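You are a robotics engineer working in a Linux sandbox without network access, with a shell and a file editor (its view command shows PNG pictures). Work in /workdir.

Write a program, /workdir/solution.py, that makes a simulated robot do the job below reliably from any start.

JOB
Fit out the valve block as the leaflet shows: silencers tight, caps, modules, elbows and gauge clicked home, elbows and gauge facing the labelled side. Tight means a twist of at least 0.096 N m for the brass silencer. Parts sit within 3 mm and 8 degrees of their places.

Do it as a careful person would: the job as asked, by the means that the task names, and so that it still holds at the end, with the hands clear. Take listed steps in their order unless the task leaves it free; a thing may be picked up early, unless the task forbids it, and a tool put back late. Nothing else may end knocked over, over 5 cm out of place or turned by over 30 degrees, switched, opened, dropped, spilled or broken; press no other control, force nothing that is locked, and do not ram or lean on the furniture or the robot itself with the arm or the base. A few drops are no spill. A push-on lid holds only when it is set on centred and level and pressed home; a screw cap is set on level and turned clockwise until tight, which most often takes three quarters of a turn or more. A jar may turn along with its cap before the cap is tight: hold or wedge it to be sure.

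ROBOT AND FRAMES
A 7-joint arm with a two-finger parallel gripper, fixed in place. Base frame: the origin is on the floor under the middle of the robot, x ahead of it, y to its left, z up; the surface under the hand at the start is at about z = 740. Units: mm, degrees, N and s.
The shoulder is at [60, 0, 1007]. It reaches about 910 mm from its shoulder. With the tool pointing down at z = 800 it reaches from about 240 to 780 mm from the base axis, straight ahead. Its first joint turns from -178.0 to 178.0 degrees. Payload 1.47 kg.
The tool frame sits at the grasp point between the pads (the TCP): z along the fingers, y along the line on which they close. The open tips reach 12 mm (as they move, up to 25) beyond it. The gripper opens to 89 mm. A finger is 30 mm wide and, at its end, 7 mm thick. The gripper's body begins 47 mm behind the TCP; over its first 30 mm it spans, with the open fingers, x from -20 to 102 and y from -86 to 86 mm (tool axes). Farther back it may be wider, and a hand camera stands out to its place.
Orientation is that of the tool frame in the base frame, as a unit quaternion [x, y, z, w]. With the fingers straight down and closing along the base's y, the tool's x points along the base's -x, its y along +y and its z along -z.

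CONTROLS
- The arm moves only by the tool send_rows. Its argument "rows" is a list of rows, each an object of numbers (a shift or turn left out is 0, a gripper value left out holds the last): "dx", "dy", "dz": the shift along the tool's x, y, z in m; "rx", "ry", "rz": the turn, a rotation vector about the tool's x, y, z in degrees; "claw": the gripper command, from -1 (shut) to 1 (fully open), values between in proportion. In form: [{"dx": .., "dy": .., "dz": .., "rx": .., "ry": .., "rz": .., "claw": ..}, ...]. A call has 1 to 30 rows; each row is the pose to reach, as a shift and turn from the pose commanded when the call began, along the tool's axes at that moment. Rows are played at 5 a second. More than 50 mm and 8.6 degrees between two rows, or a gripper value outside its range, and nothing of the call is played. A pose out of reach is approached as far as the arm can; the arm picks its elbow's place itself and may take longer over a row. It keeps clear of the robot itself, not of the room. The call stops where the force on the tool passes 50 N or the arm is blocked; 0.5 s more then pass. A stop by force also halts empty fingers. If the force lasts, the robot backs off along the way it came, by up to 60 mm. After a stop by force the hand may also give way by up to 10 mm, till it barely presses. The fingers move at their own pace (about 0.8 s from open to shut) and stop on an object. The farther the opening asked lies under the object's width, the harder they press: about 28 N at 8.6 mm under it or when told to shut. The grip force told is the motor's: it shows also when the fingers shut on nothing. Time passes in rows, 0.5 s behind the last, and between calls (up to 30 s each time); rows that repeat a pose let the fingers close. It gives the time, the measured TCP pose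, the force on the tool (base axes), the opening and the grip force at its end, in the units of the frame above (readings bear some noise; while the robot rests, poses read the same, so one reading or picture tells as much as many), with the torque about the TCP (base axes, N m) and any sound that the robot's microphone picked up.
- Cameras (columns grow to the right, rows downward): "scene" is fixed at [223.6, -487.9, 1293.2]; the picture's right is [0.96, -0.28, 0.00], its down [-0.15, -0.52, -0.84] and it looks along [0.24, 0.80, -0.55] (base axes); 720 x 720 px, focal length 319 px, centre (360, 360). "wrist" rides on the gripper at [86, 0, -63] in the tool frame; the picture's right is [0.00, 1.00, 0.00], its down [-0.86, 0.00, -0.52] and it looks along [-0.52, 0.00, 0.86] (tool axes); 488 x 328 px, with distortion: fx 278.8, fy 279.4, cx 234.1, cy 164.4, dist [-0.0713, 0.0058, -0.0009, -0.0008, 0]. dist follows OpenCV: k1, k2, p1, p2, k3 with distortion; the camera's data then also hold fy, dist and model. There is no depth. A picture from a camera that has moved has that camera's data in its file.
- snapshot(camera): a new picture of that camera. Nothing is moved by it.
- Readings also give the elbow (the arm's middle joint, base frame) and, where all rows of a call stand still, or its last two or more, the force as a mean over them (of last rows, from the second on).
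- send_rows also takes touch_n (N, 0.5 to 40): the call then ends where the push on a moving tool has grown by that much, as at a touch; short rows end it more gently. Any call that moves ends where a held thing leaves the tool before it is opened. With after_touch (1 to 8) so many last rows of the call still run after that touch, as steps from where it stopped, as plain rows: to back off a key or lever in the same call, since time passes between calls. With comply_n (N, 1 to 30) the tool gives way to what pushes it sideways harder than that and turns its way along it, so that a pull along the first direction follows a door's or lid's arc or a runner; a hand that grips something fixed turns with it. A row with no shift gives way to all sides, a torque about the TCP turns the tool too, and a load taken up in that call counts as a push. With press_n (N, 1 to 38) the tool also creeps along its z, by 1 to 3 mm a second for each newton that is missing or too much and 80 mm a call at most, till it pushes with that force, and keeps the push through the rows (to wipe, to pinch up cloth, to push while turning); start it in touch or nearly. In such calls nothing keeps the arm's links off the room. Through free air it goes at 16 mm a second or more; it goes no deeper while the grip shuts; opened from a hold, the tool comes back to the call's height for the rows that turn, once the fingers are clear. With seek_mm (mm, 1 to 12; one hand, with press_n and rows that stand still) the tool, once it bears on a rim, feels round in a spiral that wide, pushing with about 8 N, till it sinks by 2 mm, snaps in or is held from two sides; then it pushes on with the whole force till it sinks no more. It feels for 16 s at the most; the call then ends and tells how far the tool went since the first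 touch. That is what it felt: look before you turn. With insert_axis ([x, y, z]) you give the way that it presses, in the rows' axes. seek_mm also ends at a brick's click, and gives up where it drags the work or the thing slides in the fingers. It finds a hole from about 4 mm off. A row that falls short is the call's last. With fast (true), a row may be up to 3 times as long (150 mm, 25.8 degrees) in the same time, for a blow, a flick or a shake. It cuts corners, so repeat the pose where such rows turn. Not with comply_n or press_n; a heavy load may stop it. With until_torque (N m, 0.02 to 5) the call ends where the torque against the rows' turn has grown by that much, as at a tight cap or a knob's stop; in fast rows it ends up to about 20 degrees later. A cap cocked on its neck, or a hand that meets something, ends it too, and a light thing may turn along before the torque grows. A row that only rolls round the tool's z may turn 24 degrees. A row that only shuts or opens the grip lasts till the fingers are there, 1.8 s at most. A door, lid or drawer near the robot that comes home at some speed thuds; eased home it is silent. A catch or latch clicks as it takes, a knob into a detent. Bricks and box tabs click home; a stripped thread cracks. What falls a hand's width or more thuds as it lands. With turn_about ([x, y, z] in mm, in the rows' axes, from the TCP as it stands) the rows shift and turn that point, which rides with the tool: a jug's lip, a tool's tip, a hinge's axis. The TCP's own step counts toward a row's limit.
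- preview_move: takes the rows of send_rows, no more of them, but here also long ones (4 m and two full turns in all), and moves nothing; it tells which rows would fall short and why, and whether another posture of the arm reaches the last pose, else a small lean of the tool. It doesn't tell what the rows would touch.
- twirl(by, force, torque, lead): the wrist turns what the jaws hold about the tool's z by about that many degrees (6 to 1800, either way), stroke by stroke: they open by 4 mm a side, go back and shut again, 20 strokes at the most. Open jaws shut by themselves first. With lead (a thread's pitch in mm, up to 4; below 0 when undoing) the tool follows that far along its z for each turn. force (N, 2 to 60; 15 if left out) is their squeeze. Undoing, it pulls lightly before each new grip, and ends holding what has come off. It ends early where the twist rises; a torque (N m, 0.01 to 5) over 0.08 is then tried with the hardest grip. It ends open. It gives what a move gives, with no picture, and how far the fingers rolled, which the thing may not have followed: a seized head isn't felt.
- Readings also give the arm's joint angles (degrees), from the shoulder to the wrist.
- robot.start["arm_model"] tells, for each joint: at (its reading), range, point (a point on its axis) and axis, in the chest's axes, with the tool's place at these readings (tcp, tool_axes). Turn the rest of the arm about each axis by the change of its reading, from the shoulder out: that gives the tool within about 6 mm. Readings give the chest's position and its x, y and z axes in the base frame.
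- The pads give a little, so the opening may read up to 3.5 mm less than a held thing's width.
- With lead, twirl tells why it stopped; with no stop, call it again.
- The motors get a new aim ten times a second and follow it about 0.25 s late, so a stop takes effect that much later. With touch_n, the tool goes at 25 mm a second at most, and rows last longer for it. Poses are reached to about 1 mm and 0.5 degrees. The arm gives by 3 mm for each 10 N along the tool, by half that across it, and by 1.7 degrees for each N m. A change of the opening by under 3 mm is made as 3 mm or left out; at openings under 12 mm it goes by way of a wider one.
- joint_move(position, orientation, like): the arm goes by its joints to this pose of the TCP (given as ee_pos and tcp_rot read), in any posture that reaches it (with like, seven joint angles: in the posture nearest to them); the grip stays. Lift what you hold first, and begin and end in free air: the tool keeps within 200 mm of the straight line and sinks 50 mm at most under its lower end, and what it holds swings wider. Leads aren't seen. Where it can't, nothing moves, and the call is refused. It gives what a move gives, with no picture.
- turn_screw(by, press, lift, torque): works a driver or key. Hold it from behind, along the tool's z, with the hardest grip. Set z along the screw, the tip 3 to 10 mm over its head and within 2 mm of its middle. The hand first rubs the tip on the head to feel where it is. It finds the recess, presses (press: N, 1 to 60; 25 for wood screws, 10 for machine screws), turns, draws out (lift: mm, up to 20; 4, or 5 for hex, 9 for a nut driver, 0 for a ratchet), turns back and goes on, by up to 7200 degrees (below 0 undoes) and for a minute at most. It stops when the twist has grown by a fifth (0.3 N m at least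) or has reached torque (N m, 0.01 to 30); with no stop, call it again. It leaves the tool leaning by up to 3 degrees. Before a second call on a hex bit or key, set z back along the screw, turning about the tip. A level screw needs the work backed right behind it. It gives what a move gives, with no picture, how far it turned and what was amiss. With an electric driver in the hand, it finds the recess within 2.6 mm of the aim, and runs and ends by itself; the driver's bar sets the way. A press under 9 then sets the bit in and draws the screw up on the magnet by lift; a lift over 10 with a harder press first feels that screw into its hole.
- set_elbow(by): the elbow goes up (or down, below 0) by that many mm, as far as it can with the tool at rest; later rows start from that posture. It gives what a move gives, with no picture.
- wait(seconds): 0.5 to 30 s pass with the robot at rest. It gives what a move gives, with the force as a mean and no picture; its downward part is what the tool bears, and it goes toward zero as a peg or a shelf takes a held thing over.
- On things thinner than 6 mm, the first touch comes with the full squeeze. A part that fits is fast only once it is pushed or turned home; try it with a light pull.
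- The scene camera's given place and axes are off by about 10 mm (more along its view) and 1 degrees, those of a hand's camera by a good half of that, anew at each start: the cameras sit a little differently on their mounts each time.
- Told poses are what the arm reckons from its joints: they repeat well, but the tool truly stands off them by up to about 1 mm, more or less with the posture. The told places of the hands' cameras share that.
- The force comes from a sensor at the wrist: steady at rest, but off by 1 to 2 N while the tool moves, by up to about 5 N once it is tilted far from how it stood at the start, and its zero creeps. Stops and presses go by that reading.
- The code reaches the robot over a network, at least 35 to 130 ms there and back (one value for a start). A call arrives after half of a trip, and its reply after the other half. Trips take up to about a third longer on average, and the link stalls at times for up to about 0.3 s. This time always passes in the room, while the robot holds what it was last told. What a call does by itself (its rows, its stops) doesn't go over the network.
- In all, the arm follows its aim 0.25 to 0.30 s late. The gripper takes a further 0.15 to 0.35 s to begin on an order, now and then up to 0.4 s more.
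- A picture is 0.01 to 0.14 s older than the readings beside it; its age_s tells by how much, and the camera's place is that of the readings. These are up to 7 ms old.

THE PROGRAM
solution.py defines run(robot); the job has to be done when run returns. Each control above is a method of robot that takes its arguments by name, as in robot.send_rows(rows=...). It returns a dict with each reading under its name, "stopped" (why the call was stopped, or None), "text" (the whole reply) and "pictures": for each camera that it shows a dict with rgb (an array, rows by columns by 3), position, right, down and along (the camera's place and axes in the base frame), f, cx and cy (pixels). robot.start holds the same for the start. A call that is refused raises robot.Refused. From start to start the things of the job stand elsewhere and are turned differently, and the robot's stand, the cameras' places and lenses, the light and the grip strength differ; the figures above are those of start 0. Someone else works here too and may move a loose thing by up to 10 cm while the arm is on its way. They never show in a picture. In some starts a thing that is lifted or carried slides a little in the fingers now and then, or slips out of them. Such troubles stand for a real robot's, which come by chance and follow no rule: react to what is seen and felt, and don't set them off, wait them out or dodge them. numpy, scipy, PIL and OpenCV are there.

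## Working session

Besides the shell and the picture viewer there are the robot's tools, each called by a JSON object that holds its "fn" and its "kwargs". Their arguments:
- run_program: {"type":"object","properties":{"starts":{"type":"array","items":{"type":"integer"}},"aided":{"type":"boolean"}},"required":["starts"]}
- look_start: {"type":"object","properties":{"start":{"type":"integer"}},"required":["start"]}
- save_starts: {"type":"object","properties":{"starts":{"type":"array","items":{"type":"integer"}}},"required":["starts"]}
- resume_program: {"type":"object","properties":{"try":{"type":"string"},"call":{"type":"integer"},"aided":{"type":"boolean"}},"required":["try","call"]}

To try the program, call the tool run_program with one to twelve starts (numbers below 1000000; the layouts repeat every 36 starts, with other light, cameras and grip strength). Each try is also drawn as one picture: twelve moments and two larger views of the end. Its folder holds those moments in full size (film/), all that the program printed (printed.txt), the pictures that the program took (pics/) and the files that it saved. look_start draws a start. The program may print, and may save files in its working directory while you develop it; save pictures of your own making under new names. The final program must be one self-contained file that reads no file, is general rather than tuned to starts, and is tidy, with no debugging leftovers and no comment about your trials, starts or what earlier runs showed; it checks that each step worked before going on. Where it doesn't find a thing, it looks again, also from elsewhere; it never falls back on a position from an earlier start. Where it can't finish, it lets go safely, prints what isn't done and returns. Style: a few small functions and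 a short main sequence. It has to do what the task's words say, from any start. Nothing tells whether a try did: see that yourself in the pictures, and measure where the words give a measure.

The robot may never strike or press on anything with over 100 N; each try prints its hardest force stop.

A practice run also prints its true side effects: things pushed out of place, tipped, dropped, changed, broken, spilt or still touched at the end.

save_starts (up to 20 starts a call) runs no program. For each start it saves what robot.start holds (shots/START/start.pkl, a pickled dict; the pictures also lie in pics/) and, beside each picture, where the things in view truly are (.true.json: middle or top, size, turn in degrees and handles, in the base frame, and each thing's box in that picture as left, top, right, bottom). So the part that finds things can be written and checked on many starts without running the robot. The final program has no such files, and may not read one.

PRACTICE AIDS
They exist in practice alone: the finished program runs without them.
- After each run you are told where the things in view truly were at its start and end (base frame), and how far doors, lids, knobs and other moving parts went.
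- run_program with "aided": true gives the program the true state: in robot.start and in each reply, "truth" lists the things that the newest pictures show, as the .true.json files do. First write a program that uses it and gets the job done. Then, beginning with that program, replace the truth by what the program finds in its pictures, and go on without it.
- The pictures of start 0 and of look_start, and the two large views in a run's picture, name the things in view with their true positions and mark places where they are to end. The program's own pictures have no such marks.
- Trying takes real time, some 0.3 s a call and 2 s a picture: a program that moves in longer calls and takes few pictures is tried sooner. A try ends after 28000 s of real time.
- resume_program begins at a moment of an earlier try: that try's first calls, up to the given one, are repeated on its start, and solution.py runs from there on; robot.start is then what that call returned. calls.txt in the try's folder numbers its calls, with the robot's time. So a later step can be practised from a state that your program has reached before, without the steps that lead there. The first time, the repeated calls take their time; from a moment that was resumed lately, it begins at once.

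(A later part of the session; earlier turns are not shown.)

```bash
cd /workdir && cat src/c_vision.py src/d_arm.py
```

```text
# ---------------------------------------------------------------- pictures

COLOURS = ("", "red", "gold", "black", "blue", "grey", "white")
COLOUR_WEIGHTS = np.array([0, 1, 1, 1, 4, 0.4, 0.5])
SLOPES = 8
CANVAS = (540, 360)


def ramp(value, zero, one):
    return np.clip((value - zero) / (one - zero), 0, 1)


def colour_maps(light):
    """How well each pixel shows each of COLOURS; light is 1 on the bare table."""
    r, g, b = light.transpose(2, 0, 1)
    redder, yellower, bluer = (r - g) / (r + g + 0.2), (g - b) / (g + b + 0.2), (b - r) / (b + r + 0.2)
    blue = ramp(bluer, 0.1, 0.24)
    gold = ramp(np.minimum(1.6 * yellower, -bluer), 0.07, 0.2)
    return [0 * r, ramp(redder - np.maximum(yellower, 0) / 2, 0.12, 0.3), gold,
            ramp(light.max(2), 0.6, 0.44) * (1 - gold), blue, ramp(bluer, 0.005, 0.04), ramp(light.min(2), 0.42, 0.6)]


def edge_maps(tone):
    """How well each pixel shows an edge whose normal has each of SLOPES directions."""
    du, dv = (cv2.Sobel(tone, cv2.CV_32F, *order, scale=1 / 8) for order in ((1, 0), (0, 1)))
    uu, uv, vv = (du * du).sum(2), (du * dv).sum(2), (dv * dv).sum(2)
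    maps = []
    for angle in np.arange(SLOPES) * 2 * np.pi / SLOPES:
        excess = np.sqrt(np.maximum((uu - vv) * float(np.cos(angle)) + 2 * uv * float(np.sin(angle)), 0))
        maps.append(excess / (excess + 0.03))
    return maps


class Picture:
    """A picture of the wrist camera, without distortion, with maps of its colours and edges."""

    def __init__(self, shot, tool, opening, mount):
        self.told = pose(shot["position"], np.transpose([shot["right"], shot["down"], shot["along"]]))
        self.tool, self.camera = tool, self.told @ mount
        lens = np.array([[shot["f"], 0, shot["cx"]], [0, shot["fy"], shot["cy"]], [0, 0, 1]])
        self.lens = lens + [[0, 0, 20], [0, 0, 14], [0, 0, 0]]
        u, v = cv2.initUndistortRectifyMap(lens, np.array(shot["dist"], float), None, self.lens, CANVAS, cv2.CV_32F)
        self.rgb = cv2.remap(shot["rgb"], u, v, cv2.INTER_CUBIC, borderMode=cv2.BORDER_REPLICATE)
        rows, columns = shot["rgb"].shape[:2]
        fingers = self.mask([apply(tool, points) for points in finger_boxes(opening)[:4]], 3)
        self.valid = (u > 1) & (v > 1) & (u < columns - 2) & (v < rows - 2) & ~fingers
        self.valid[[0, -1]] = self.valid[:, [0, -1]] = False
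        light = cv2.GaussianBlur(self.rgb.astype(np.float32), (0, 0), 0.7)
        light /= self._white(light[self.valid][::7])
        self.tone = np.sqrt(light + 0.06)
        self.maps = np.dstack(colour_maps(light) + edge_maps(self.tone))
        self.maps[~self.valid] = 0.45

    @staticmethod
    def _white(pixels):
        """The colour of the table: the usual one among the pixels without much colour."""
        plain = (np.ptp(pixels, axis=1) < 0.25 * pixels.max(1)) & (pixels.max(1) > 55)
        return np.median(pixels[plain] if plain.any() else pixels, axis=0)

    @property
    def eye(self):
        return self.camera[:3, 3]

    def project(self, points):
        seen = apply(inv(self.camera), points) @ self.lens.T
        return np.clip(seen[..., :2] / np.maximum(seen[..., 2:], 1), -5000, 5000)

    def onto(self, pixel, height):
        """The point at this height that the pixel shows."""
        ray = self.camera[:3, :3] @ np.linalg.solve(self.lens, np.r_[pixel, 1])
        return self.eye + ray * (height - self.eye[2]) / min(ray[2], -1e-3)

    def scale(self, point):
        """Pixels per mm at the point."""
        return self.lens[0, 0] / max(apply(inv(self.camera), point)[2], 1)

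    def shows(self, pixels):
        u, v = np.clip(np.rint(pixels).astype(int), 0, np.subtract(CANVAS, 1)).T
        return self.valid[v, u]

    def mask(self, solids, margin):
        """The pixels that these convex solids cover."""
        covered = np.zeros(CANVAS[::-1], np.uint8)
        for points in solids:
            if apply(inv(self.camera), points)[:, 2].max() > 0:
                cv2.fillConvexPoly(covered, cv2.convexHull(np.rint(self.project(points)).astype(np.int32)), 1)
        return cv2.dilate(covered, np.ones((2 * margin + 1,) * 2)) > 0

    def plan_view(self, image, frame, size):
        """The image as it lies on a plane, of which frame takes a cell (column, row, 0) to the base frame."""
        warp = self.lens @ (inv(self.camera) @ frame)[:3, [0, 1, 3]]
        return cv2.warpPerspective(image, warp, (size, size), flags=cv2.INTER_LINEAR | cv2.WARP_INVERSE_MAP)


# ---------------------------------------------------------------- shapes in pictures

def cues(picture, shape, T):
    """What the shape at T should look like: rows of point, index of a map and weight in mm squared."""
    eye = apply(inv(T), picture.eye)
    spots, colours, facing = shape.seen_faces(eye)
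    points, stretch = shape.seen_edges(eye)
    along = picture.project(apply(T, points + stretch)) - picture.project(apply(T, points))
    slope = np.rint(np.arctan2(along[:, 0], -along[:, 1]) / np.pi * SLOPES).astype(int) % SLOPES
    index = np.array([COLOURS.index(colour) for colour in colours], int)
    length = np.linalg.norm(along, axis=1) / picture.scale(apply(T, shape.centre))
    return (apply(T, np.vstack([spots, points])), np.r_[index, len(COLOURS) + slope],
            np.r_[facing * COLOUR_WEIGHTS[index] * shape.spot_area, 8 * length])


@dataclass
class Match:
    """How a shape at a pose agrees with a picture."""
    evidence: float             # grows with all that agrees, shrinks with all that doesn't
    colour: float               # these three are shares, from 0 to 1
    outline: float
    visible: float


def match(picture, shape, T, cover=()):
    """Compares the shape at T with the picture, where none of the covering (shape, pose) pairs hides it."""
    points, index, weights = cues(picture, shape, T)
    pixels = picture.project(points)
    seen = picture.shows(pixels)
    for other, place in cover:
        seen &= ~other.hides(apply(inv(place), points), apply(inv(place), picture.eye))
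    u, v = np.rint(pixels[seen]).astype(int).T
    values, edge, used = picture.maps[v, u, index[seen]], index[seen] >= len(COLOURS), weights[seen]
    colour, outline = ((values * used)[part].sum() / (used[part].sum() + 1e-6) for part in (~edge, edge))
    return Match((values - 0.45) @ used, colour, outline, used.sum() / (weights.sum() + 1e-6))


def slid(picture, shape, T, reach, steps_each_way=7):
    """The best level shift of T within reach (mm), as evidence and pose."""
    points, index, weights = cues(picture, shape, T)
    middle = apply(T, shape.centre)
    span = int(reach * picture.scale(middle)) + 1
    steps = np.arange(-span, span + 1, max(1, span // steps_each_way))
    du, dv = (grid.reshape(-1, 1) for grid in np.meshgrid(steps, steps))
    u, v = np.rint(picture.project(points)).astype(int).T
    values = picture.maps[np.clip(v + dv, 0, CANVAS[1] - 1), np.clip(u + du, 0, CANVAS[0] - 1), index]
    evidence = (values - 0.45) @ weights
    best = evidence.argmax()
    moved = picture.onto(picture.project(middle) + (du[best, 0], dv[best, 0]), middle[2])
    return evidence[best], pose(moved - middle) @ T


def edge_pairs(picture, shape, T, reach):
    """Pairs the shape's edges with the picture's, within reach (pixels): points, pixels, normals, weights."""
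    points, stretch = shape.seen_edges(apply(inv(T), picture.eye))
    pixels = picture.project(apply(T, points))
    along = picture.project(apply(T, points + stretch)) - pixels
    normals = unit(along) @ [[0, 1], [-1, 0]]
    steps = np.arange(-reach - 0.5, reach + 0.6, 0.25)
    lines = np.float32(np.vstack([pixels[:, None] + normals[:, None] * steps[:, None], np.zeros((1, len(steps), 2))]))
    tones = cv2.remap(picture.tone, lines[..., 0], lines[..., 1], cv2.INTER_CUBIC)[:-1]
    contrast, steps = np.linalg.norm(tones[:, 4:] - tones[:, :-4], axis=2), steps[2:-2]
    best = (contrast * np.exp(-(steps / reach) ** 2)).argmax(1)
    peak = contrast[np.arange(len(best)), best]
    found = pixels + normals * steps[best, None]
    good = (peak > 0.02) & (best > 0) & (best < len(steps) - 1) & picture.shows(found) & picture.shows(pixels)
    weights = np.linalg.norm(along, axis=1) * np.minimum(peak / 0.1, 1)
    return points[good], found[good], normals[good], weights[good]


def misses(picture, T, pairs):
    """By how many pixels each paired edge point of a shape at T misses its edge."""
    points, pixels, normals, _ = pairs
    return ((picture.project(apply(T, points)) - pixels) * normals).sum(1)


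def solve(errors, start, spread, weights, softness):
    """The parameters, known to about spread around 0, that make the errors small; outliers count little."""
    x = np.array(start, float)
    for _ in range(3):
        now = errors(x)
        slopes = np.array([errors(x + 0.01 * step) - now for step in np.eye(len(x))]).T / 0.01
        trust = slopes.T * weights / (1 + (now / softness) ** 2) / 4
        x -= np.linalg.solve(trust @ slopes + np.diag(spread ** -2.0), trust @ now + x / spread ** 2)
    return x


LEVEL = np.array([20, 20, 0.01, 0.01, 0.01, 20])
FREE = np.array([20, 20, 3, 3, 3, 20])


def fitted(pictures, shape, T, spread=LEVEL, reaches=(4, 3, 2, 2)):
    """T, moved so that the shape's edges lie on the pictures' edges; spread tells how free each axis is."""
    def moved(x):
        return nudged(T @ pose(shape.centre), x) @ pose(-shape.centre)

    x = np.zeros(6)
    for reach in reaches:
        pairs = [edge_pairs(picture, shape, moved(x), reach) for picture in pictures]
        x = solve(lambda x: np.concatenate([misses(p, moved(x), q) for p, q in zip(pictures, pairs)]),
                  x, spread, np.concatenate([q[3] for q in pairs]), reach / 4)
    return moved(x)


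def guesses(picture, kind, pixel, ground, count=3):
    """The likeliest poses of a part of this kind that shows its colour at the pixel."""
    found = []
    for number, (up, rest) in enumerate(zip(kind.ups, kind.rests)):
        full_turn = 360 // kind.symmetry if abs(up[2]) == 1 else 360
        for yaw in range(0, full_turn, 12):
            T = turn(Z, yaw) @ rest
            spot = apply(T, kind.mark)
            T = pose(picture.onto(pixel, ground + spot[2]) - spot) @ T
            evidence, T = slid(picture, kind.shape, T, 0.45 * kind.shape.radius)
            found.append((evidence * (0.85 if number else 1), T, number, yaw))
    found.sort(key=lambda guess: -guess[0])
    chosen = []
    for guess in found:
        if all(guess[2] != other[2] or 30 < abs(guess[3] - other[3]) < 330 for other in chosen):
            chosen.append(guess)
    return [guess[1] for guess in chosen[:count]]


def edge_field(shape, yaw, cell, half):
    """The shape's level edges as seen from above, as cosine and sine of twice their normals' angles."""
    points, stretch = shape.seen_edges(1e5 * Z)
    points, stretch = points[points[:, 2] < 1], stretch[points[:, 2] < 1]
    columns, rows = (np.rint(apply(turn(Z, yaw), points)[:, :2] / cell).astype(int) + half).T
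    angles = 2 * (np.arctan2(stretch[:, 0], -stretch[:, 1]) + np.radians(yaw))
    field = np.zeros((2 * half + 1, 2 * half + 1, 2), np.float32)
    np.add.at(field, (rows, columns), np.c_[np.cos(angles), np.sin(angles)] * np.linalg.norm(stretch, axis=1)[:, None])
    return field


def block_peak(picture, height):
    """Where the block's top, were it at this height, agrees best with the picture: agreement and pose."""
    cell, size, half = 2, 450, 88
    frame = pose(picture.onto(picture.lens[:2, 2], height) - (cell * size / 2, cell * size / 2, 0), cell * np.eye(3))
    angles = np.arange(SLOPES) * 2 * np.pi / SLOPES
    field = np.dstack(edge_maps(picture.plan_view(picture.tone, frame, size))) @ np.c_[np.cos(angles), np.sin(angles)]
    field[picture.plan_view(np.float32(picture.valid), frame, size) < 0.99] = 0
    field = cv2.GaussianBlur(np.float32(field), (0, 0), 0.8)
    peaks = []
    for yaw in np.arange(-180, 30, 1.5):
        pattern = edge_field(BLOCK_TOP, yaw, cell, half) + 5 * edge_field(PORT_RIMS, yaw, cell, half)
        _, value, _, where = cv2.minMaxLoc(cv2.matchTemplate(field, pattern, cv2.TM_CCORR))
        peaks.append((value, pose(apply(frame, np.r_[np.add(where, half), 0])) @ turn(Z, yaw)))
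    return max(peaks, key=lambda peak: peak[0])


def sighting(picture, guess):
    """The picture, the block's pose in it and its paired edges; None where its ports don't show near the guess."""
    T = fitted([picture], BLOCK_TOP, guess, np.array([20, 20, 10, 2, 2, 5]), (5, 4, 3, 2, 2))
    ports = match(picture, PORT_RIMS, T)
    return (picture, T, edge_pairs(picture, BLOCK_TOP, T, 2)) if ports.outline > 0.66 and ports.visible > 0.4 else None


def spot_block(picture):
    """Searches the whole picture for the block."""
    peaks = [block_peak(picture, TABLE + BLOCK_HEIGHT + error) for error in (-20, -10, 0, 10, 20)]
    return sighting(picture, max(peaks, key=lambda peak: peak[0])[1])


def calibrated(sightings):
    """The camera's mount and the block's pose that explain all sightings."""
    pictures, poses, pairs = zip(*sightings)
    level = pose((*poses[0][:2, 3], TABLE + BLOCK_HEIGHT)) @ turn(Z, heading(poses[0][:3, 0]))

    def errors(x):
        for picture in pictures:
            picture.camera = picture.told @ nudged(np.eye(4), x[:6])
        return np.concatenate([misses(p, nudged(level, x[6:]), q) for p, q in zip(pictures, pairs)])

    x, spread = np.zeros(12), np.array([4, 4, 8, 0.4, 0.4, 0.4, 50, 50, 1, 0.01, 0.01, 5])
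    for softness in (20, 3, 0.7):
        x = solve(errors, x, spread, np.concatenate([q[3] for q in pairs]), softness)
    return nudged(np.eye(4), x[:6]), nudged(level, x[6:])


def spot_leaflet(picture, block):
    """The leaflet's pose behind the block, or None where it doesn't show."""
    tried = [block @ pose((x, y, -BLOCK_HEIGHT)) @ turn(Z, yaw)
             for x in (-120, -40, 40, 120) for y in (190, 260) for yaw in np.arange(-21, 22, 1.5)]
    found = sorted((slid(picture, LEAFLET, T, 45, 15) for T in tried), key=lambda guess: -guess[0])
    T = max((fitted([picture], LEAFLET, T) for _, T in found[:12]), key=lambda T: match(picture, LEAFLET, T).evidence)
    return T if match(picture, LEAFLET, T).outline > 0.55 else None


# ---------------------------------------------------------------- the arm

WIDE_OPEN = 89
GIVE = 0.3                          # mm for each N along the tool


class Setback(Exception):
    """A step did not go as planned; it may be tried again."""


class Missing(Setback):
    """A thing is nowhere to be found."""


class Arm:
    """The robot's controls in terms of poses, and its kinematics."""

    def __init__(self, robot):
        self.robot = robot
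        model, chest = robot.start["arm_model"], np.array(robot.start["chest position"])
        self.zero, self.limits = np.array(model["at"]), np.array(model["range"], float).T + [[8], [-8]]
        self.limits[0, 3] = 38              # a straighter elbow adds no reach
        self.axes, self.pivots = unit(np.array(model["axis"], float)), np.array(model["point"]) + chest
        self.home = pose(model["tcp"] + chest, Rotation.from_matrix(np.transpose(model["tool_axes"])).as_matrix())
        self.shoulder = self.pivots[1]
        self._note(robot.start)
        self.aim = self.tool                # the commanded pose, from which rows count

    def _note(self, reply):
        self.tool = pose(reply["ee_pos"], Rotation.from_quat(reply["tcp_rot"]).as_matrix())
        self.joints, self.opening = np.array(reply["joint angles"]), reply["grip_width"]
        self.force, self.reply = np.array(reply.get("mean force", reply["force"])), reply
        return reply

    def call(self, control, **arguments):
        try:
            return self._note(getattr(self.robot, control)(**arguments))
        except self.robot.Refused as refusal:
            raise Setback(f"{control} was refused: {refusal}")

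    def forward(self, joints):
        """The tool's pose at these joint angles, with a point and the direction of each joint's axis."""
        R, shift, pivots, axes = np.eye(3), np.zeros(3), [], []
        for axis, pivot, angle in zip(self.axes, self.pivots, np.radians(joints - self.zero)):
            pivots.append(R @ pivot + shift)
            axes.append(R @ axis)
            R = R @ cv2.Rodrigues(axis * angle)[0]
            shift = pivots[-1] - R @ pivot
        return pose(shift, R) @ self.home, np.array(pivots), np.array(axes)

    def posture(self, target, near=None):
        """Joint angles for the tool's pose, elbow up and clear of their limits, or None."""
        if near is None:
            bearing = heading(target[:3, 3] - self.shoulder)
            roll = (bearing - heading(target[:3, 1]) + 90) % 360 - 180
            near = np.array([bearing, 15, 0, 105, 0, 60, np.clip(roll, -160, 160)])
        joints, ease = near, np.array([1, 1, 0.15, 1, 1, 1, 1])
        for _ in range(30):
            tool, pivots, axes = self.forward(joints)
            error = np.r_[(target - tool)[:3, 3] / 300, cv2.Rodrigues(target[:3, :3] @ tool[:3, :3].T)[0].ravel()]
            if np.abs(error).max() < 1e-3:
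                return joints
            slopes = np.r_[np.cross(axes, tool[:3, 3] - pivots).T / 300, axes.T] * ease
            step = ease * (slopes.T @ np.linalg.solve(slopes @ slopes.T + 1e-3 * np.eye(6), error))
            step *= min(1, 0.5 / np.abs(step).max())
            joints = np.clip(joints + np.degrees(step), *self.limits)
        return None

    def link_points(self, joints):
        """Points round the forearm and the wrist."""
        pivots = self.forward(joints)[1]
        line = np.vstack([np.linspace(pivots[3], pivots[5], 8), np.linspace(pivots[5], pivots[6], 3)])
        return (line[:, None] + 55 * np.vstack([np.eye(3), -np.eye(3)])).reshape(-1, 3)

    def swing(self, goal):
        """Goes straight in joint angles, in stretches that are short enough to keep to that line."""
        start = self.joints
        count = int((np.abs(goal - start) / (40, 30, 40, 40, 50, 40, 120)).max()) + 1
        for joints in np.linspace(start, goal, count + 1)[1:]:
            tool = self.forward(joints)[0]
            stopped = self.call("joint_move", position=tool[:3, 3].tolist(), like=joints.tolist(),
                                orientation=Rotation.from_matrix(tool[:3, :3]).as_quat().tolist())["stopped"]
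            self.aim = self.tool if stopped else tool
            if stopped:
                raise Setback(f"the arm was stopped on its way: {stopped}")

    def glide(self, target, pace=15, **options):
        """Goes straight to the tool's pose, by pace mm in a row; tells whether a touch that was asked for ended it."""
        start, way = self.aim, inv(self.aim) @ target
        length = np.linalg.norm(way[:3, 3])
        count = int(max(length / pace, np.linalg.norm(rotvec(way)) / 6)) + 1
        step = np.r_[way[:3, 3], rotvec(way)] / count
        for done in range(0, count, 30):
            rows = np.outer(range(1, min(30, count - done) + 1), step)
            names = ("dx", "dy", "dz", "rx", "ry", "rz")
            stopped = self.call("send_rows", rows=[dict(zip(names, (row / (1e3, 1e3, 1e3, 1, 1, 1)).tolist())) for row in rows],
                                **options)["stopped"]
            self.aim = self.aim @ nudged(np.eye(4), rows[-1])
            if stopped and "as much as was asked" in stopped:
                share = apply(inv(start), self.tool[:3, 3]) @ way[:3, 3] / length ** 2
                self.aim = start @ nudged(np.eye(4), share * count * step)
                return True
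            if stopped or "out of reach" in self.reply["text"]:
                self.aim = self.tool
                raise Setback(f"the arm was stopped: {stopped or 'out of reach'}")
        return False

    def shift(self, by, pace=15, **options):
        return self.glide(pose(by) @ self.aim, pace, **options)

    def push(self, depth, force):
        """Pushes straight down, yielding to side loads, until it has sunk by the depth, bears the force or hears a snap.

        Then it eases off; it tells whether it heard the snap.
        """
        free, floor = self.force, self.tool[2, 3] - depth
        for _ in range(int(depth + force / 2) + 3):
            load = self.force - free
            self.shift(np.r_[GIVE / 2 * load[:2], -1.3])
            snapped = "snap" in self.reply["text"]
            if snapped or self.tool[2, 3] < floor or (self.force - free)[2] > force:
                break
        self.glide(pose(self.tool[:3, 3], self.aim[:3, :3]))
        return snapped

    def lower(self, height, force):
        """Goes straight down to this height of the TCP; tells whether it got there with less than the force."""
        while self.shift((height - self.aim[2, 3]) * Z, 1.5, touch_n=4):
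            touched = self.tool[2, 3]
            if touched < height + 1.5:
                break
            self.push(2, force)
            if self.tool[2, 3] > touched - 1.5:
                return False
        return True

    def confined(self):
        """Whether what the hand holds is kept from moving along the line on which the fingers close."""
        middle, free, across = self.aim, self.force, unit(self.aim[:3, 1] * (1, 1, 0))
        resistance = 0
        for side in (across, -across):
            self.glide(pose(2.2 * side) @ middle, 1.5)
            resistance += (free - self.force) @ side
        self.glide(middle, 1.5)
        return resistance > 5

    def grip(self, opening):
        self.call("send_rows", rows=[{"claw": float(np.clip(2 * opening / WIDE_OPEN - 1, -1, 1))}])
```

```bash
cd /workdir && cat src/e_bench.py src/f_worker.py
```

```text
# ---------------------------------------------------------------- what is known of the bench

MAP_SIZE = 2000
MAP = pose((-600, -1000, 0))        # takes a cell of a map to the base frame
BOARD_HEIGHT = 15


@dataclass(eq=False)
class Part:
    kind: Kind
    pose: np.ndarray
    sharpness: float = 0            # pixels per mm in the picture that its pose is from
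    seated: bool = False
    trouble: int = 0                # how often it was tried in vain

    @property
    def centre(self):
        return apply(self.pose, self.kind.shape.centre)

    @property
    def solids(self):
        return [apply(self.pose, points) for points in self.kind.shape.solids]


class Relief:
    """The height of everything over the table, cell by cell, widened by a margin."""

    def __init__(self, ground, solids, margin):
        self.heights = ground.copy()
        for points in solids:
            outline = cv2.convexHull(self.cells(points).astype(np.int32))
            column, row, width, depth = cv2.boundingRect(outline)
            patch = np.zeros((depth, width), np.float32)
            cv2.fillConvexPoly(patch, outline - (column, row), float(points[:, 2].max()))
            under = self.heights[row:row + depth, column:column + width]
            np.maximum(under, patch, out=under)
        self.heights = cv2.dilate(self.heights, np.ones((2 * margin + 1,) * 2))

    @staticmethod
    def cells(points):
        return np.clip(np.rint(points[..., :2] - MAP[:2, 3]).astype(int), 0, MAP_SIZE - 1)

    def at(self, points):
        cells = self.cells(points)
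        return self.heights[cells[..., 1], cells[..., 0]]

    def clearance(self, points):
        """By how much the lowest of the points stands over what is under it."""
        return (points[..., 2] - self.at(points)).min(-1)


class Bench:
    """The block, the leaflet, the fitting board and the parts, as far as they were seen."""

    def __init__(self, shoulder):
        self.block = self.leaflet = None
        self.column = rod(80, TABLE, shoulder[2] + 20, at=(*shoulder[:2], 0))
        self.board = np.zeros((MAP_SIZE, MAP_SIZE), bool)
        self.parts = []

    @property
    def table(self):
        return TABLE if self.block is None else self.block[2, 3] - BLOCK_HEIGHT

    def loose(self):
        return [part for part in self.parts if not part.seated]

    def fixtures(self):
        """Shape and pose of all that stays where it is."""
        things = [(BLOCK, self.block), (LEAFLET, self.leaflet)]
        return ([(shape, T) for shape, T in things if T is not None]
                + [(part.kind.shape, part.pose) for part in self.parts if part.seated])

    def relief(self, margin, without=None):
        if self.leaflet is None:        # it may stand anywhere
            return Relief(np.full(self.board.shape, TABLE + 270, np.float32), [self.column], margin)
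        solids = [apply(self.block, points) for points in BLOCK.solids]
        solids += [points for part in self.parts if part is not without for points in part.solids]
        solids += [apply(self.leaflet, points) for points in LEAFLET_STEPS]
        return Relief(np.float32(self.table + BOARD_HEIGHT * self.board), solids + [self.column], margin)

    def ground(self, picture, pixel):
        """The height of the surface on which a part that shows at this pixel rests."""
        x, y, _ = apply(inv(self.block), picture.onto(pixel, self.block[2, 3] + 10))
        if abs(x) < 160 and abs(y) < 55:
            return self.block[2, 3]
        column, row = Relief.cells(picture.onto(pixel, self.table + BOARD_HEIGHT + 10))
        return self.table + BOARD_HEIGHT * self.board[row, column]

    def in_work_area(self, point):
        x, y, _ = apply(inv(self.block), point)
        return abs(x) < 635 and -248 < y < 420

    def overlaps(self, part, others):
        """Whether the part reaches well into the block or into one of the others."""
        inner = apply(part.pose, part.kind.shape.faces[:, 0] - 3 * part.kind.shape.faces[:, 1])
        things = [(BLOCK, self.block)] + [(other.kind.shape, other.pose) for other in others]
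        return any((shape.distance(apply(inv(T), inner)) < 0).mean() > 0.15 for shape, T in things
                   if np.linalg.norm(apply(T, shape.centre) - part.centre) < shape.radius + part.kind.shape.radius)

    def cover(self, part):
        """What may hide the part."""
        near = [other for other in self.parts if other is not part and np.linalg.norm(other.centre - part.centre) < 90]
        return [(BLOCK, self.block)] + [(other.kind.shape, other.pose) for other in near]

    def compare(self, picture, part):
        return match(picture, part.kind.shape, part.pose, self.cover(part))

    def take_in(self, picture):
        """Brings the board and the loose parts up to date, as far as the picture shows them."""
        self._note_board(picture)
        for part in self.loose():
            self._follow(picture, part)
        for colour in ("black", "gold", "red", "blue"):
            for pixel in self._blobs(picture, colour):
                self._identify(picture, colour, pixel)

    def _note_board(self, picture):
        fixed = picture.mask([apply(T, points) for shape, T in self.fixtures() for points in shape.solids], 4)
        blue = np.uint8((picture.maps[..., COLOURS.index("blue")] > 0.6) & ~fixed)
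        level = pose((0, 0, self.table + BOARD_HEIGHT)) @ MAP
        board = cv2.morphologyEx(picture.plan_view(blue, level, MAP_SIZE), cv2.MORPH_OPEN, np.ones((17, 17)))
        board = cv2.morphologyEx(board, cv2.MORPH_CLOSE, np.ones((45, 45)))
        seen = picture.plan_view(np.uint8(picture.valid & ~fixed), level, MAP_SIZE)
        near = cv2.circle(np.zeros_like(seen), Relief.cells(picture.eye).tolist(), int(1.3 * (picture.eye[2] - self.table)), 1, -1)
        self.board = np.where(cv2.erode(seen, np.ones((19, 19))) & near, board > 0, self.board)

    def _follow(self, picture, part):
        """Refits a known part, or forgets it if it is no longer there."""
        sharpness, before = picture.scale(part.centre), self.compare(picture, part)
        if before.visible < 0.75 or sharpness < 0.7:
            return
        old = part.pose
        part.pose = fitted([picture], part.kind.shape, slid(picture, part.kind.shape, old, 4)[1])
        if not part.kind.fits(self.compare(picture, part)):
            self.parts.remove(part)
        elif sharpness < 0.8 * part.sharpness and part.kind.fits(before):
            part.pose = old
        else:
            part.sharpness = sharpness

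    def _explained(self, picture):
        """The pixels of all that is known, but for the block's top."""
        top = picture.mask([apply(self.block, box(-158, 158, -53, 53, 0, 0))], 0)
        block = picture.mask([apply(self.block, points) for points in BLOCK.solids], 2) & ~top
        others = [points for part in self.parts for points in part.solids] + [apply(self.leaflet, LEAFLET.corners)]
        return block | picture.mask(others, 4) | ~picture.valid

    def _blobs(self, picture, colour):
        """The middles of the patches of this colour that nothing known explains."""
        least, most = {"black": (300, 9000), "gold": (90, 3000), "red": (60, 2000), "blue": (6, 260)}[colour]
        patches = np.uint8((picture.maps[..., COLOURS.index(colour)] > 0.5) & ~self._explained(picture))
        if colour == "black":
            patches = cv2.morphologyEx(patches, cv2.MORPH_OPEN, np.ones((7, 7)))
        _, _, sizes, middles = cv2.connectedComponentsWithStats(patches)
        for size, pixel in zip(sizes[1:, 4], middles[1:]):
            point = picture.onto(pixel, self.table + 10)
            sharpness = picture.scale(point)
            if sharpness > 0.55 and least < size / sharpness ** 2 < most and self.in_work_area(point):
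                yield pixel

    def _identify(self, picture, colour, pixel):
        """Adds the part that best explains a patch of colour, if there is one."""
        ground = self.ground(picture, pixel)
        found = [Part(kind, fitted([picture], kind.shape, T)) for kind in KINDS if kind.colour == colour
                 for T in guesses(picture, kind, pixel, ground)]
        found = [(self.compare(picture, part), part) for part in found if not self.overlaps(part, self.parts)]
        found = [(agreement.evidence * (0.85 if part.kind.rest_at(part.pose)[0] else 1), agreement, part) for agreement, part in found]
        _, agreement, part = max(found, key=lambda entry: entry[0], default=(0, None, None))
        if part and part.kind.fits(agreement) and agreement.visible > 0.8:
            part.sharpness = picture.scale(part.centre)
            self.parts.append(part)


# ---------------------------------------------------------------- moving about and looking

def camera_pose(point, bearing, slant, distance):
    """A camera that looks at the point, toward this bearing and this far off straight down."""
    axes = (turn(Z, bearing) @ turn(Y, 180 - slant) @ turn(Z, 90))[:3, :3]
    return pose(point - distance * axes[:, 2], axes)


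class Worker:
    """The arm and its camera at the bench."""

    def __init__(self, robot):
        self.arm = Arm(robot)
        self.bench = Bench(self.arm.shoulder)
        self.mount = np.eye(4)
        self.first = Picture(robot.start["pictures"]["wrist"], self.arm.tool, self.arm.opening, self.mount)
        self.told_camera = inv(self.arm.tool) @ self.first.told
        self.held = self.hold = None        # the part in the hand, and its pose in the tool's frame
        self.taken_at = None                # the tool's pose where it took that part
        self.chance = np.random.default_rng(0)

    def photograph(self):
        shot = self.arm.robot.snapshot(camera="wrist")["pictures"]["wrist"]
        return Picture(shot, self.arm.tool, self.arm.opening, self.mount)

    def body(self):
        """Points on the hand and on what it holds, in the tool's frame."""
        points = hand_points(round(self.arm.opening))
        return points if self.held is None else np.vstack([points, apply(self.hold, self.held.kind.shape.corners)])

    def raised(self, tool, relief):
        """The tool's pose, lifted until the hand is well clear of everything."""
        return pose(max(0, 25 - relief.clearance(apply(tool, self.body()))) * Z) @ tool

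    def passes(self, corners, relief):
        """Whether the arm keeps clear of everything on the way through these postures."""
        body, needed = self.body()[::2], -np.inf
        for start, end in zip(corners, corners[1:]):
            for joints in np.linspace(start, end, int(np.abs(end - start).max() / 2.5) + 2):
                room = relief.clearance(np.vstack([apply(self.arm.forward(joints)[0], body), self.arm.link_points(joints)]))
                if room < needed:
                    return False
                needed = min(12, max(needed, room - 2))     # from a tight place, it may not get tighter
        return True

    def travel(self, target):
        """Goes over everything to the target, or to where the hand is just clear above it."""
        arm, relief = self.arm, self.bench.relief(15, self.held)
        over, rise = self.raised(target, relief), self.raised(arm.aim, relief)
        goal = arm.posture(over)
        if goal is None:
            raise Setback("the place is out of reach")
        if rise[2, 3] > arm.tool[2, 3] + 5:
            with suppress(Setback) if self.held is None else nullcontext():
                arm.glide(rise)
        for lean in (0, 4, 8, 15, 25, 40):
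            back = lean * np.eye(7)[1]
            route = [arm.joints, arm.joints - back, goal - back, goal] if lean else [arm.joints, goal]
            if self.passes(route, relief):
                for joints in route[1:]:
                    arm.swing(joints)
                return over
        raise Setback("there is no free way")

    def viewpoint(self, point, bearing, slant, distance):
        """The free and reachable pose of the tool that comes nearest to giving this view."""
        relief, body = self.bench.relief(15, self.held), self.body()
        changes = itertools.product(range(-180, 180, 20), range(-60, 61, 10), (0, 40, 80, 140))
        for swerve, tip, farther in sorted(changes, key=lambda c: abs(c[0]) / 2 + abs(c[1]) + c[2] / 2.5):
            if -25 <= slant + tip <= 60:
                camera = camera_pose(point, bearing + swerve, slant + tip, distance + farther)
                tool = camera @ inv(self.told_camera @ self.mount)
                if relief.clearance(apply(tool, body)) > 25 and self.arm.posture(tool) is not None:
                    yield tool

    def look(self, point, bearing, slant, distance):
        """Takes a picture of the point, from as near as can be to this view."""
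        for tool in itertools.islice(self.viewpoint(point, bearing, slant, distance), 0, 12, 3):
            try:
                self.travel(tool)
            except Setback:
                continue
            self.arm.call("wait", seconds=0.5)
            return self.photograph()
        raise Setback("no view of the place can be had")

    def bearing(self, point):
        return heading(point - self.arm.shoulder)


def high_views(worker):
    """Pictures from high over the bench, all round."""
    yield worker.first
    for radius, bearing in itertools.product((480, 620), (0, 35, -30, 60, -55)):
        point = apply(turn(Z, bearing), radius * X) + (*worker.arm.shoulder[:2], TABLE)
        with suppress(Setback):
            yield worker.look(point, bearing, 20, 450)


def find_block(worker):
    """Finds the block and the leaflet behind it from high above; gives the sighting of the block."""
    bench = worker.bench
    seen = next(filter(None, map(spot_block, high_views(worker))), None)
    if seen is None:
        raise Setback("the block is nowhere to be seen")
    worker.mount, bench.block = calibrated([seen])
    for aside, swerve in ((0, 0), (-100, 20), (100, -20)):
        picture = worker.look(apply(bench.block, np.array([aside, 130, 0])), heading(bench.block[:3, 1]) + swerve, 30, 480)
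        bench.leaflet = spot_leaflet(picture, bench.block)
        if bench.leaflet is not None:
            return seen
    raise Setback("the leaflet is nowhere to be seen")


def calibrate(worker, first):
    """Views the block from several sides, to learn where it is and how the camera sits on the hand."""
    bench, sightings = worker.bench, [first]
    views = ((0, 0, 0, 270), (0, 0, 50, 220), (-90, 20, 25, 190), (-60, 60, -10, 230), (-60, 110, 25, 230),
             (90, -20, 25, 190), (60, -60, -10, 230), (60, -110, 25, 230))
    for x, swerve, slant, distance in views:
        with suppress(Setback):
            picture = worker.look(apply(bench.block, np.array([x, -10, 0])), heading(bench.block[:3, 1]) + swerve, slant, distance)
            sightings += filter(None, [sighting(picture, slid(picture, BLOCK_TOP, bench.block, 16, 14)[1])])
            worker.mount, bench.block = calibrated(sightings)
    if len(sightings) < 5:
        raise Setback("the block's ports show too poorly")


def survey(worker, swerve=0, wanted=None):
    """Looks over all of the bench for loose parts, or until it has one of the wanted kind."""
    bench = worker.bench
    for row, y in enumerate((-200, -30, 140)):
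        for x in (-450, -150, 150, 450)[::(-1) ** row]:
            point = apply(bench.block, np.array([x, y, -BLOCK_HEIGHT]))
            with suppress(Setback):
                bench.take_in(worker.look(point, heading(bench.block[:3, 1]) + swerve, 10, 290))
            if any(part.kind is wanted for part in bench.loose()):
                return


def look_around(worker, point):
    for swerve in (-40, 40):
        worker.bench.take_in(worker.look(point, worker.bearing(point) + swerve, 20, 220))
```

```bash
cd /workdir && cat src/g_plan.py src/h_handle.py
```

```text
# ---------------------------------------------------------------- choosing a grasp

STEEPEST = 61                       # the tool's greatest lean
PAD_OFFSETS = np.array(list(itertools.product(np.arange(-21, 21.1, 1.5), [0], np.arange(-12, 26, 1.5))))


@dataclass
class Plan:
    cost: float
    pinch: Pinch
    grasp: np.ndarray               # the tool's pose in the part's frame
    opening: float                  # with which the hand comes down
    goal: np.ndarray                # the part's pose when it is let go


def lean(T):
    """By how many degrees a tool's z is off straight down."""
    return np.degrees(np.arccos(np.clip(-T[2, 2], -1, 1)))


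def straddles(part):
    """Pinches that simply close on a resting part from any side."""
    corners, up = part.kind.shape.corners, part.pose[2, :3]
    pinches = []
    for yaw in range(0, 180, 15):
        closing = turn(Z, yaw)[:3, 0] @ part.pose[:3, :3]
        across = corners @ closing
        ends = [corners[across < across.min() + 1.5].mean(0), corners[across > across.max() - 1.5].mean(0)]
        middle, apart = np.mean(ends, 0), abs((ends[1] - ends[0]) @ np.cross(closing, up))
        if apart < 22:
            pinches.append(Pinch(middle, closing, np.ptp(across), up, 8, apart + 4, sure=False))
    return pinches


class Approach:
    """A pinch with one direction of the tool, and all the ways in which the pads can lie on the part then."""

    def __init__(self, shape, pinch, roll, flip):
        self.shape, self.pinch, self.axes = shape, pinch, pinch.frame @ turn(Y, roll) @ turn(Z, flip)

    @cached_property
    def origins(self):
        """The TCP in the approach's axes, for each offset of the patch from the pads' tips."""
        return PAD_OFFSETS - tip_reach(self.pinch.width) * Z

    @cached_property
    def costs(self):
        """The less of the patch lies between the pads, the higher; they may not touch what is wider than it."""
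        x, _, z = (apply(inv(self.axes) @ self.pinch.frame, self.pinch.patch) - PAD_OFFSETS[:, None]).T
        inside = ramp(np.minimum(15.5 - abs(x), np.minimum(-z, 40 + z)), 0, 3).mean(0)
        corners = apply(inv(self.axes), self.shape.corners)
        x, _, z = (corners[abs(corners[:, 1]) > self.pinch.width / 2 + 0.6] - PAD_OFFSETS[:, None]).T
        blocked = ((abs(x) < 17) & (z < 1.5)).any(0)
        return np.where((inside > 0.2) & ~blocked, 40 * (1 - inside), np.inf) + 0.1 * abs(PAD_OFFSETS[:, 0]) + 0.05 * PAD_OFFSETS[:, 2]

    def grasp(self, index):
        return self.axes @ pose(self.origins[index])

    def room(self, T, relief, opening):
        """For each offset, the clearance of the fingertips with the part at T."""
        tips = np.vstack([finger_tips(round(self.pinch.width)), finger_tips(round(opening))])
        return relief.clearance(apply(T @ self.axes, self.origins[:, None] + tips))


class Planner:
    """Finds the best grasp with which a part can be taken where it is and let go at one of some goals."""

    def __init__(self, worker, part):
        self.arm, self.part, self.chance = worker.arm, part, worker.chance
        self.relief, self.wide = worker.bench.relief(2, part), worker.bench.relief(15)

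    def strain(self, tool):
        """The cost of coming down to the tool's pose with a stretched or a folded arm; infinite where it can't."""
        joints = self.arm.posture(tool)
        if joints is None or self.wide.clearance(self.arm.link_points(joints)) < 15:
            return np.inf
        rise = 60 - min(self.wide.clearance(apply(tool, hand_points(50))), 0)
        over = self.arm.posture(pose(rise * Z) @ tool)
        if over is None or abs(over - joints).max() > 60:
            return np.inf
        return max(0, (60 - over[3]) / 2, joints[3] - 155)

    def free(self, tool, width, opening):
        return all(self.relief.clearance(apply(tool, hand_points(round(w)))) > 1 for w in (width, opening))

    def complete(self, approach, goal):
        """The best plan with this approach and goal, or None."""
        T, width = self.part.pose, approach.pinch.width
        costs = approach.costs + shortage(approach.room(goal, self.relief, width + 8))
        options = [(costs + shortage(approach.room(T, self.relief, width + 2 * gap)) + extra, width + 2 * gap)
                   for gap, extra in ((7, 0), (4, 3), (2.5, 10))]
        ranked = sorted((costs[i], i, opening) for costs, opening in options for i in np.argsort(costs)[:4])
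        for cost, index, opening in ranked:
            grasp = approach.grasp(index)
            if cost < np.inf and self.free(T @ grasp, width, opening) and self.free(goal @ grasp, width, width + 8):
                cost += self.strain(goal @ grasp) + self.strain(T @ grasp)
                return Plan(cost, approach.pinch, grasp, opening, goal) if cost < np.inf else None
        return None

    def best(self, goals, pinches, upright=False, whim=0):
        """Goals are pairs of cost and pose; upright asks for a tool that points down at the goal."""
        T, pairs = self.part.pose, []
        for pinch in pinches:
            if abs((T @ pinch.frame)[2, 1]) > 0.4:
                continue
            for approach in (Approach(self.part.kind.shape, pinch, roll, flip) for roll in range(0, 360, 5) for flip in (0, 180)):
                first, last = lean(T @ approach.axes), lean(goals[0][1] @ approach.axes)
                if first < STEEPEST and last < (21 if upright else STEEPEST):
                    cost = first / 10 + (2 * last if upright else last / 10) + 15 * (not pinch.sure) + whim * self.chance.random()
                    pairs.append((cost, approach))
        best = None
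        for cost, approach in sorted(pairs, key=lambda pair: pair[0]):
            least = cost + (approach.costs + shortage(approach.room(T, self.relief, approach.pinch.width + 5))).min()
            if least >= (best.cost if best else np.inf):
                continue
            least += self.strain(T @ approach.grasp(approach.costs.argmin()))
            for extra, goal in goals:
                if least + extra >= (best.cost if best else np.inf):
                    break
                plan = self.complete(approach, goal) if self.arm.posture(goal @ approach.axes) is not None else None
                if plan:
                    plan.cost += cost + extra
                    best = plan if best is None or plan.cost < best.cost else best
        return best


def shortage(room):
    """The cost of so little room under the fingertips."""
    return np.where(room > 1.3, 2 * np.maximum(3 - room, 0), np.inf)


def free_spots(worker, part, rest):
    """Goals on clear patches of the table in easy reach, for the part in this way of resting."""
    bench = worker.bench
    grid = itertools.product(range(-400, 401, 20), range(-170, 131, 20), [-BLOCK_HEIGHT])
    spots = apply(bench.block, np.array(list(grid), float))
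    radius = np.linalg.norm((spots - worker.arm.shoulder)[:, :2], axis=1)
    costs = np.linalg.norm(spots - part.centre, axis=1) / 60 + np.maximum(abs(radius - 460) - 120, 0) / 8
    for margin, price in ((int(part.kind.shape.radius) + 15, np.inf), (55, 4), (75, 2)):
        costs += np.where(bench.relief(margin, part).at(spots) > bench.table + 1, price, 0)
    chosen = []
    for index in np.argsort(costs):
        if costs[index] < np.inf and len(chosen) < 5 and all(np.linalg.norm(spots[index] - spots[i]) > 70 for i in chosen):
            chosen.append(index)
    goals = [(costs[i], pose(spots[i]) @ turn(Z, yaw) @ rest) for i in chosen for yaw in range(0, 360, 30)]
    return sorted(goals, key=lambda goal: goal[0])


# ---------------------------------------------------------------- taking and putting down

def levelled(kind, T, ground):
    """The pose, set flat on the ground if it all but rests there."""
    up = T[:3, :3] @ kind.rest_at(T)[1]
    flat = nudged(T @ pose(kind.shape.centre), np.r_[0, 0, 0, np.degrees(np.cross(up, Z))]) @ pose(-kind.shape.centre)
    drop = apply(flat, kind.shape.corners)[:, 2].min() - ground
    return pose(-drop * Z) @ flat if up[2] > np.cos(np.radians(5)) and drop < 3.5 else T


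def likeliest(bench, part, poses, pictures):
    """Of these poses of the part, each fitted to the pictures, the one that agrees best with them."""
    shape, cover = part.kind.shape, bench.cover(part)
    poses = [fitted(pictures, shape, T, FREE, (6, 4, 3, 2, 2)) for T in poses]
    return max(poses, key=lambda T: sum(match(picture, shape, T, cover).evidence for picture in pictures))


def inspect(worker, part):
    """Views the part closely from two sides, and settles how it lies."""
    bench, kind, pictures = worker.bench, part.kind, []
    for swerve in (-45, 45):
        pictures.append(worker.look(part.centre, worker.bearing(part.centre) + swerve, 35, 170))
        bench.take_in(pictures[-1])
        if part not in bench.parts:
            raise Setback(f"the {kind.name} is not where it was seen")
    clearest = max(pictures, key=lambda picture: bench.compare(picture, part).visible)
    spot, ground = apply(part.pose, kind.mark), apply(part.pose, kind.shape.corners)[:, 2].min()
    poses = [part.pose] + guesses(clearest, kind, clearest.project(spot), ground, 5)
    part.pose = levelled(kind, likeliest(bench, part, poses, pictures), bench.table)


def check_grip(worker):
    """Looks whether the held part has slid between the pads, as far as that shows: across the line of sight."""
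    picture, shape = worker.photograph(), worker.held.kind.shape
    picture.camera = worker.told_camera @ worker.mount
    across = np.cross(unit(apply(worker.hold, shape.centre) - picture.eye), Y)
    slides = np.arange(-10, 10.1, 0.25)
    evidence = [match(picture, shape, pose(slide * across) @ worker.hold).evidence for slide in slides]
    slide = slides[np.argmax(evidence)]
    worker.hold = pose((slide - np.clip(slide, -1, 1)) * across) @ worker.hold


def grasp(worker, part, plan):
    """Comes down over the part and closes on it."""
    arm = worker.arm
    if arm.glide(part.pose @ plan.grasp, 3, touch_n=7):
        raise Setback("the fingers met something")
    hold = inv(arm.tool) @ part.pose
    arm.grip(0)
    if abs(arm.opening - plan.pinch.width) > (2.5 if plan.pinch.sure else 0.5 * plan.pinch.width):
        raise Setback(f"the fingers did not close on the {part.kind.name} as planned")
    pinch = hold @ plan.pinch.frame
    squared = nudged(pinch, np.r_[0, -pinch[1, 3], 0, np.degrees(np.cross(pinch[:3, 1], np.sign(pinch[1, 1]) * Y))])
    worker.held, worker.hold, worker.taken_at = part, squared @ inv(plan.pinch.frame), arm.aim


def hover(worker, part, plan):
    worker.arm.grip(plan.opening)
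    worker.travel(part.pose @ plan.grasp)
    worker.arm.glide(pose(30 * Z) @ part.pose @ plan.grasp)


def take(worker, part, plan):
    """Takes a loose part with the planned grasp, after a last look from just above it."""
    hover(worker, part, plan)
    picture, before = worker.photograph(), part.centre
    part.pose = fitted([picture], part.kind.shape, part.pose)
    if not part.kind.fits(worker.bench.compare(picture, part)) or np.linalg.norm(part.centre - before) > 3.5:
        raise Setback(f"the {part.kind.name} has moved")
    worker.arm.glide(pose(30 * Z) @ part.pose @ plan.grasp)
    grasp(worker, part, plan)


def carry(worker, plan, height):
    """Brings the held part to this height over its goal; gives the tool's pose that sets it on the goal."""
    worker.travel(pose(height * Z) @ plan.goal @ inv(worker.hold))
    if plan.pinch.sure:
        check_grip(worker)
    tool = plan.goal @ inv(worker.hold)
    worker.arm.glide(pose(height * Z) @ tool)
    return tool


def let_go(worker):
    arm = worker.arm
    if worker.held:
        worker.held.pose, worker.held.sharpness = arm.tool @ worker.hold, 0
    arm.grip(max(arm.opening, 12) + 8)
    worker.held = worker.hold = None
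    arm.shift(35 * Z)


def put_down(worker, plan):
    part, tool = worker.held, carry(worker, plan, 8)
    worker.arm.lower(tool[2, 3] - 3, 5)
    if worker.arm.tool[2, 3] > tool[2, 3] + 7:
        raise Setback("the place is not free")
    let_go(worker)
    part.pose = levelled(part.kind, part.pose, worker.bench.table)


def rearrange(worker, wanted, whim):
    """Sets the part, or else a neighbour that is in the way, on a free spot, as upright as can be."""
    def distance(part):
        return np.linalg.norm(part.centre - wanted.centre)

    for part in sorted((part for part in worker.bench.loose() if distance(part) < 110), key=distance):
        if part is not wanted:
            inspect(worker, part)
        kind, planner = part.kind, Planner(worker, part)
        now, up = kind.rest_at(part.pose)
        for number in sorted(range(len(kind.rests)), key=lambda number: kind.ups[number][2] < 1):
            spots = free_spots(worker, part, resting(kind.shape, up) if number == now else kind.rests[number])
            plan = planner.best(spots, kind.pinches + (straddles(part) if number == now else []), whim=whim)
            if plan:
                take(worker, part, plan)
                return put_down(worker, plan)
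    raise Setback(f"there is no way to take the {wanted.kind.name}")


def recover(worker):
    """Leaves the hand empty, and looks what lies under it. A loose part that it holds goes back to where it was."""
    arm, bench, part = worker.arm, worker.bench, worker.held
    if part and not part.seated and arm.opening > 8:
        with suppress(Setback):
            worker.travel(worker.taken_at)
        with suppress(Setback):
            arm.lower(worker.taken_at[2, 3], 5)
    if part and arm.opening <= 8:                   # it has slipped out
        bench.parts.remove(part)
    with suppress(Setback):
        let_go(worker)
    with suppress(Setback):
        look_around(worker, np.r_[arm.tool[:2, 3], bench.table])
```

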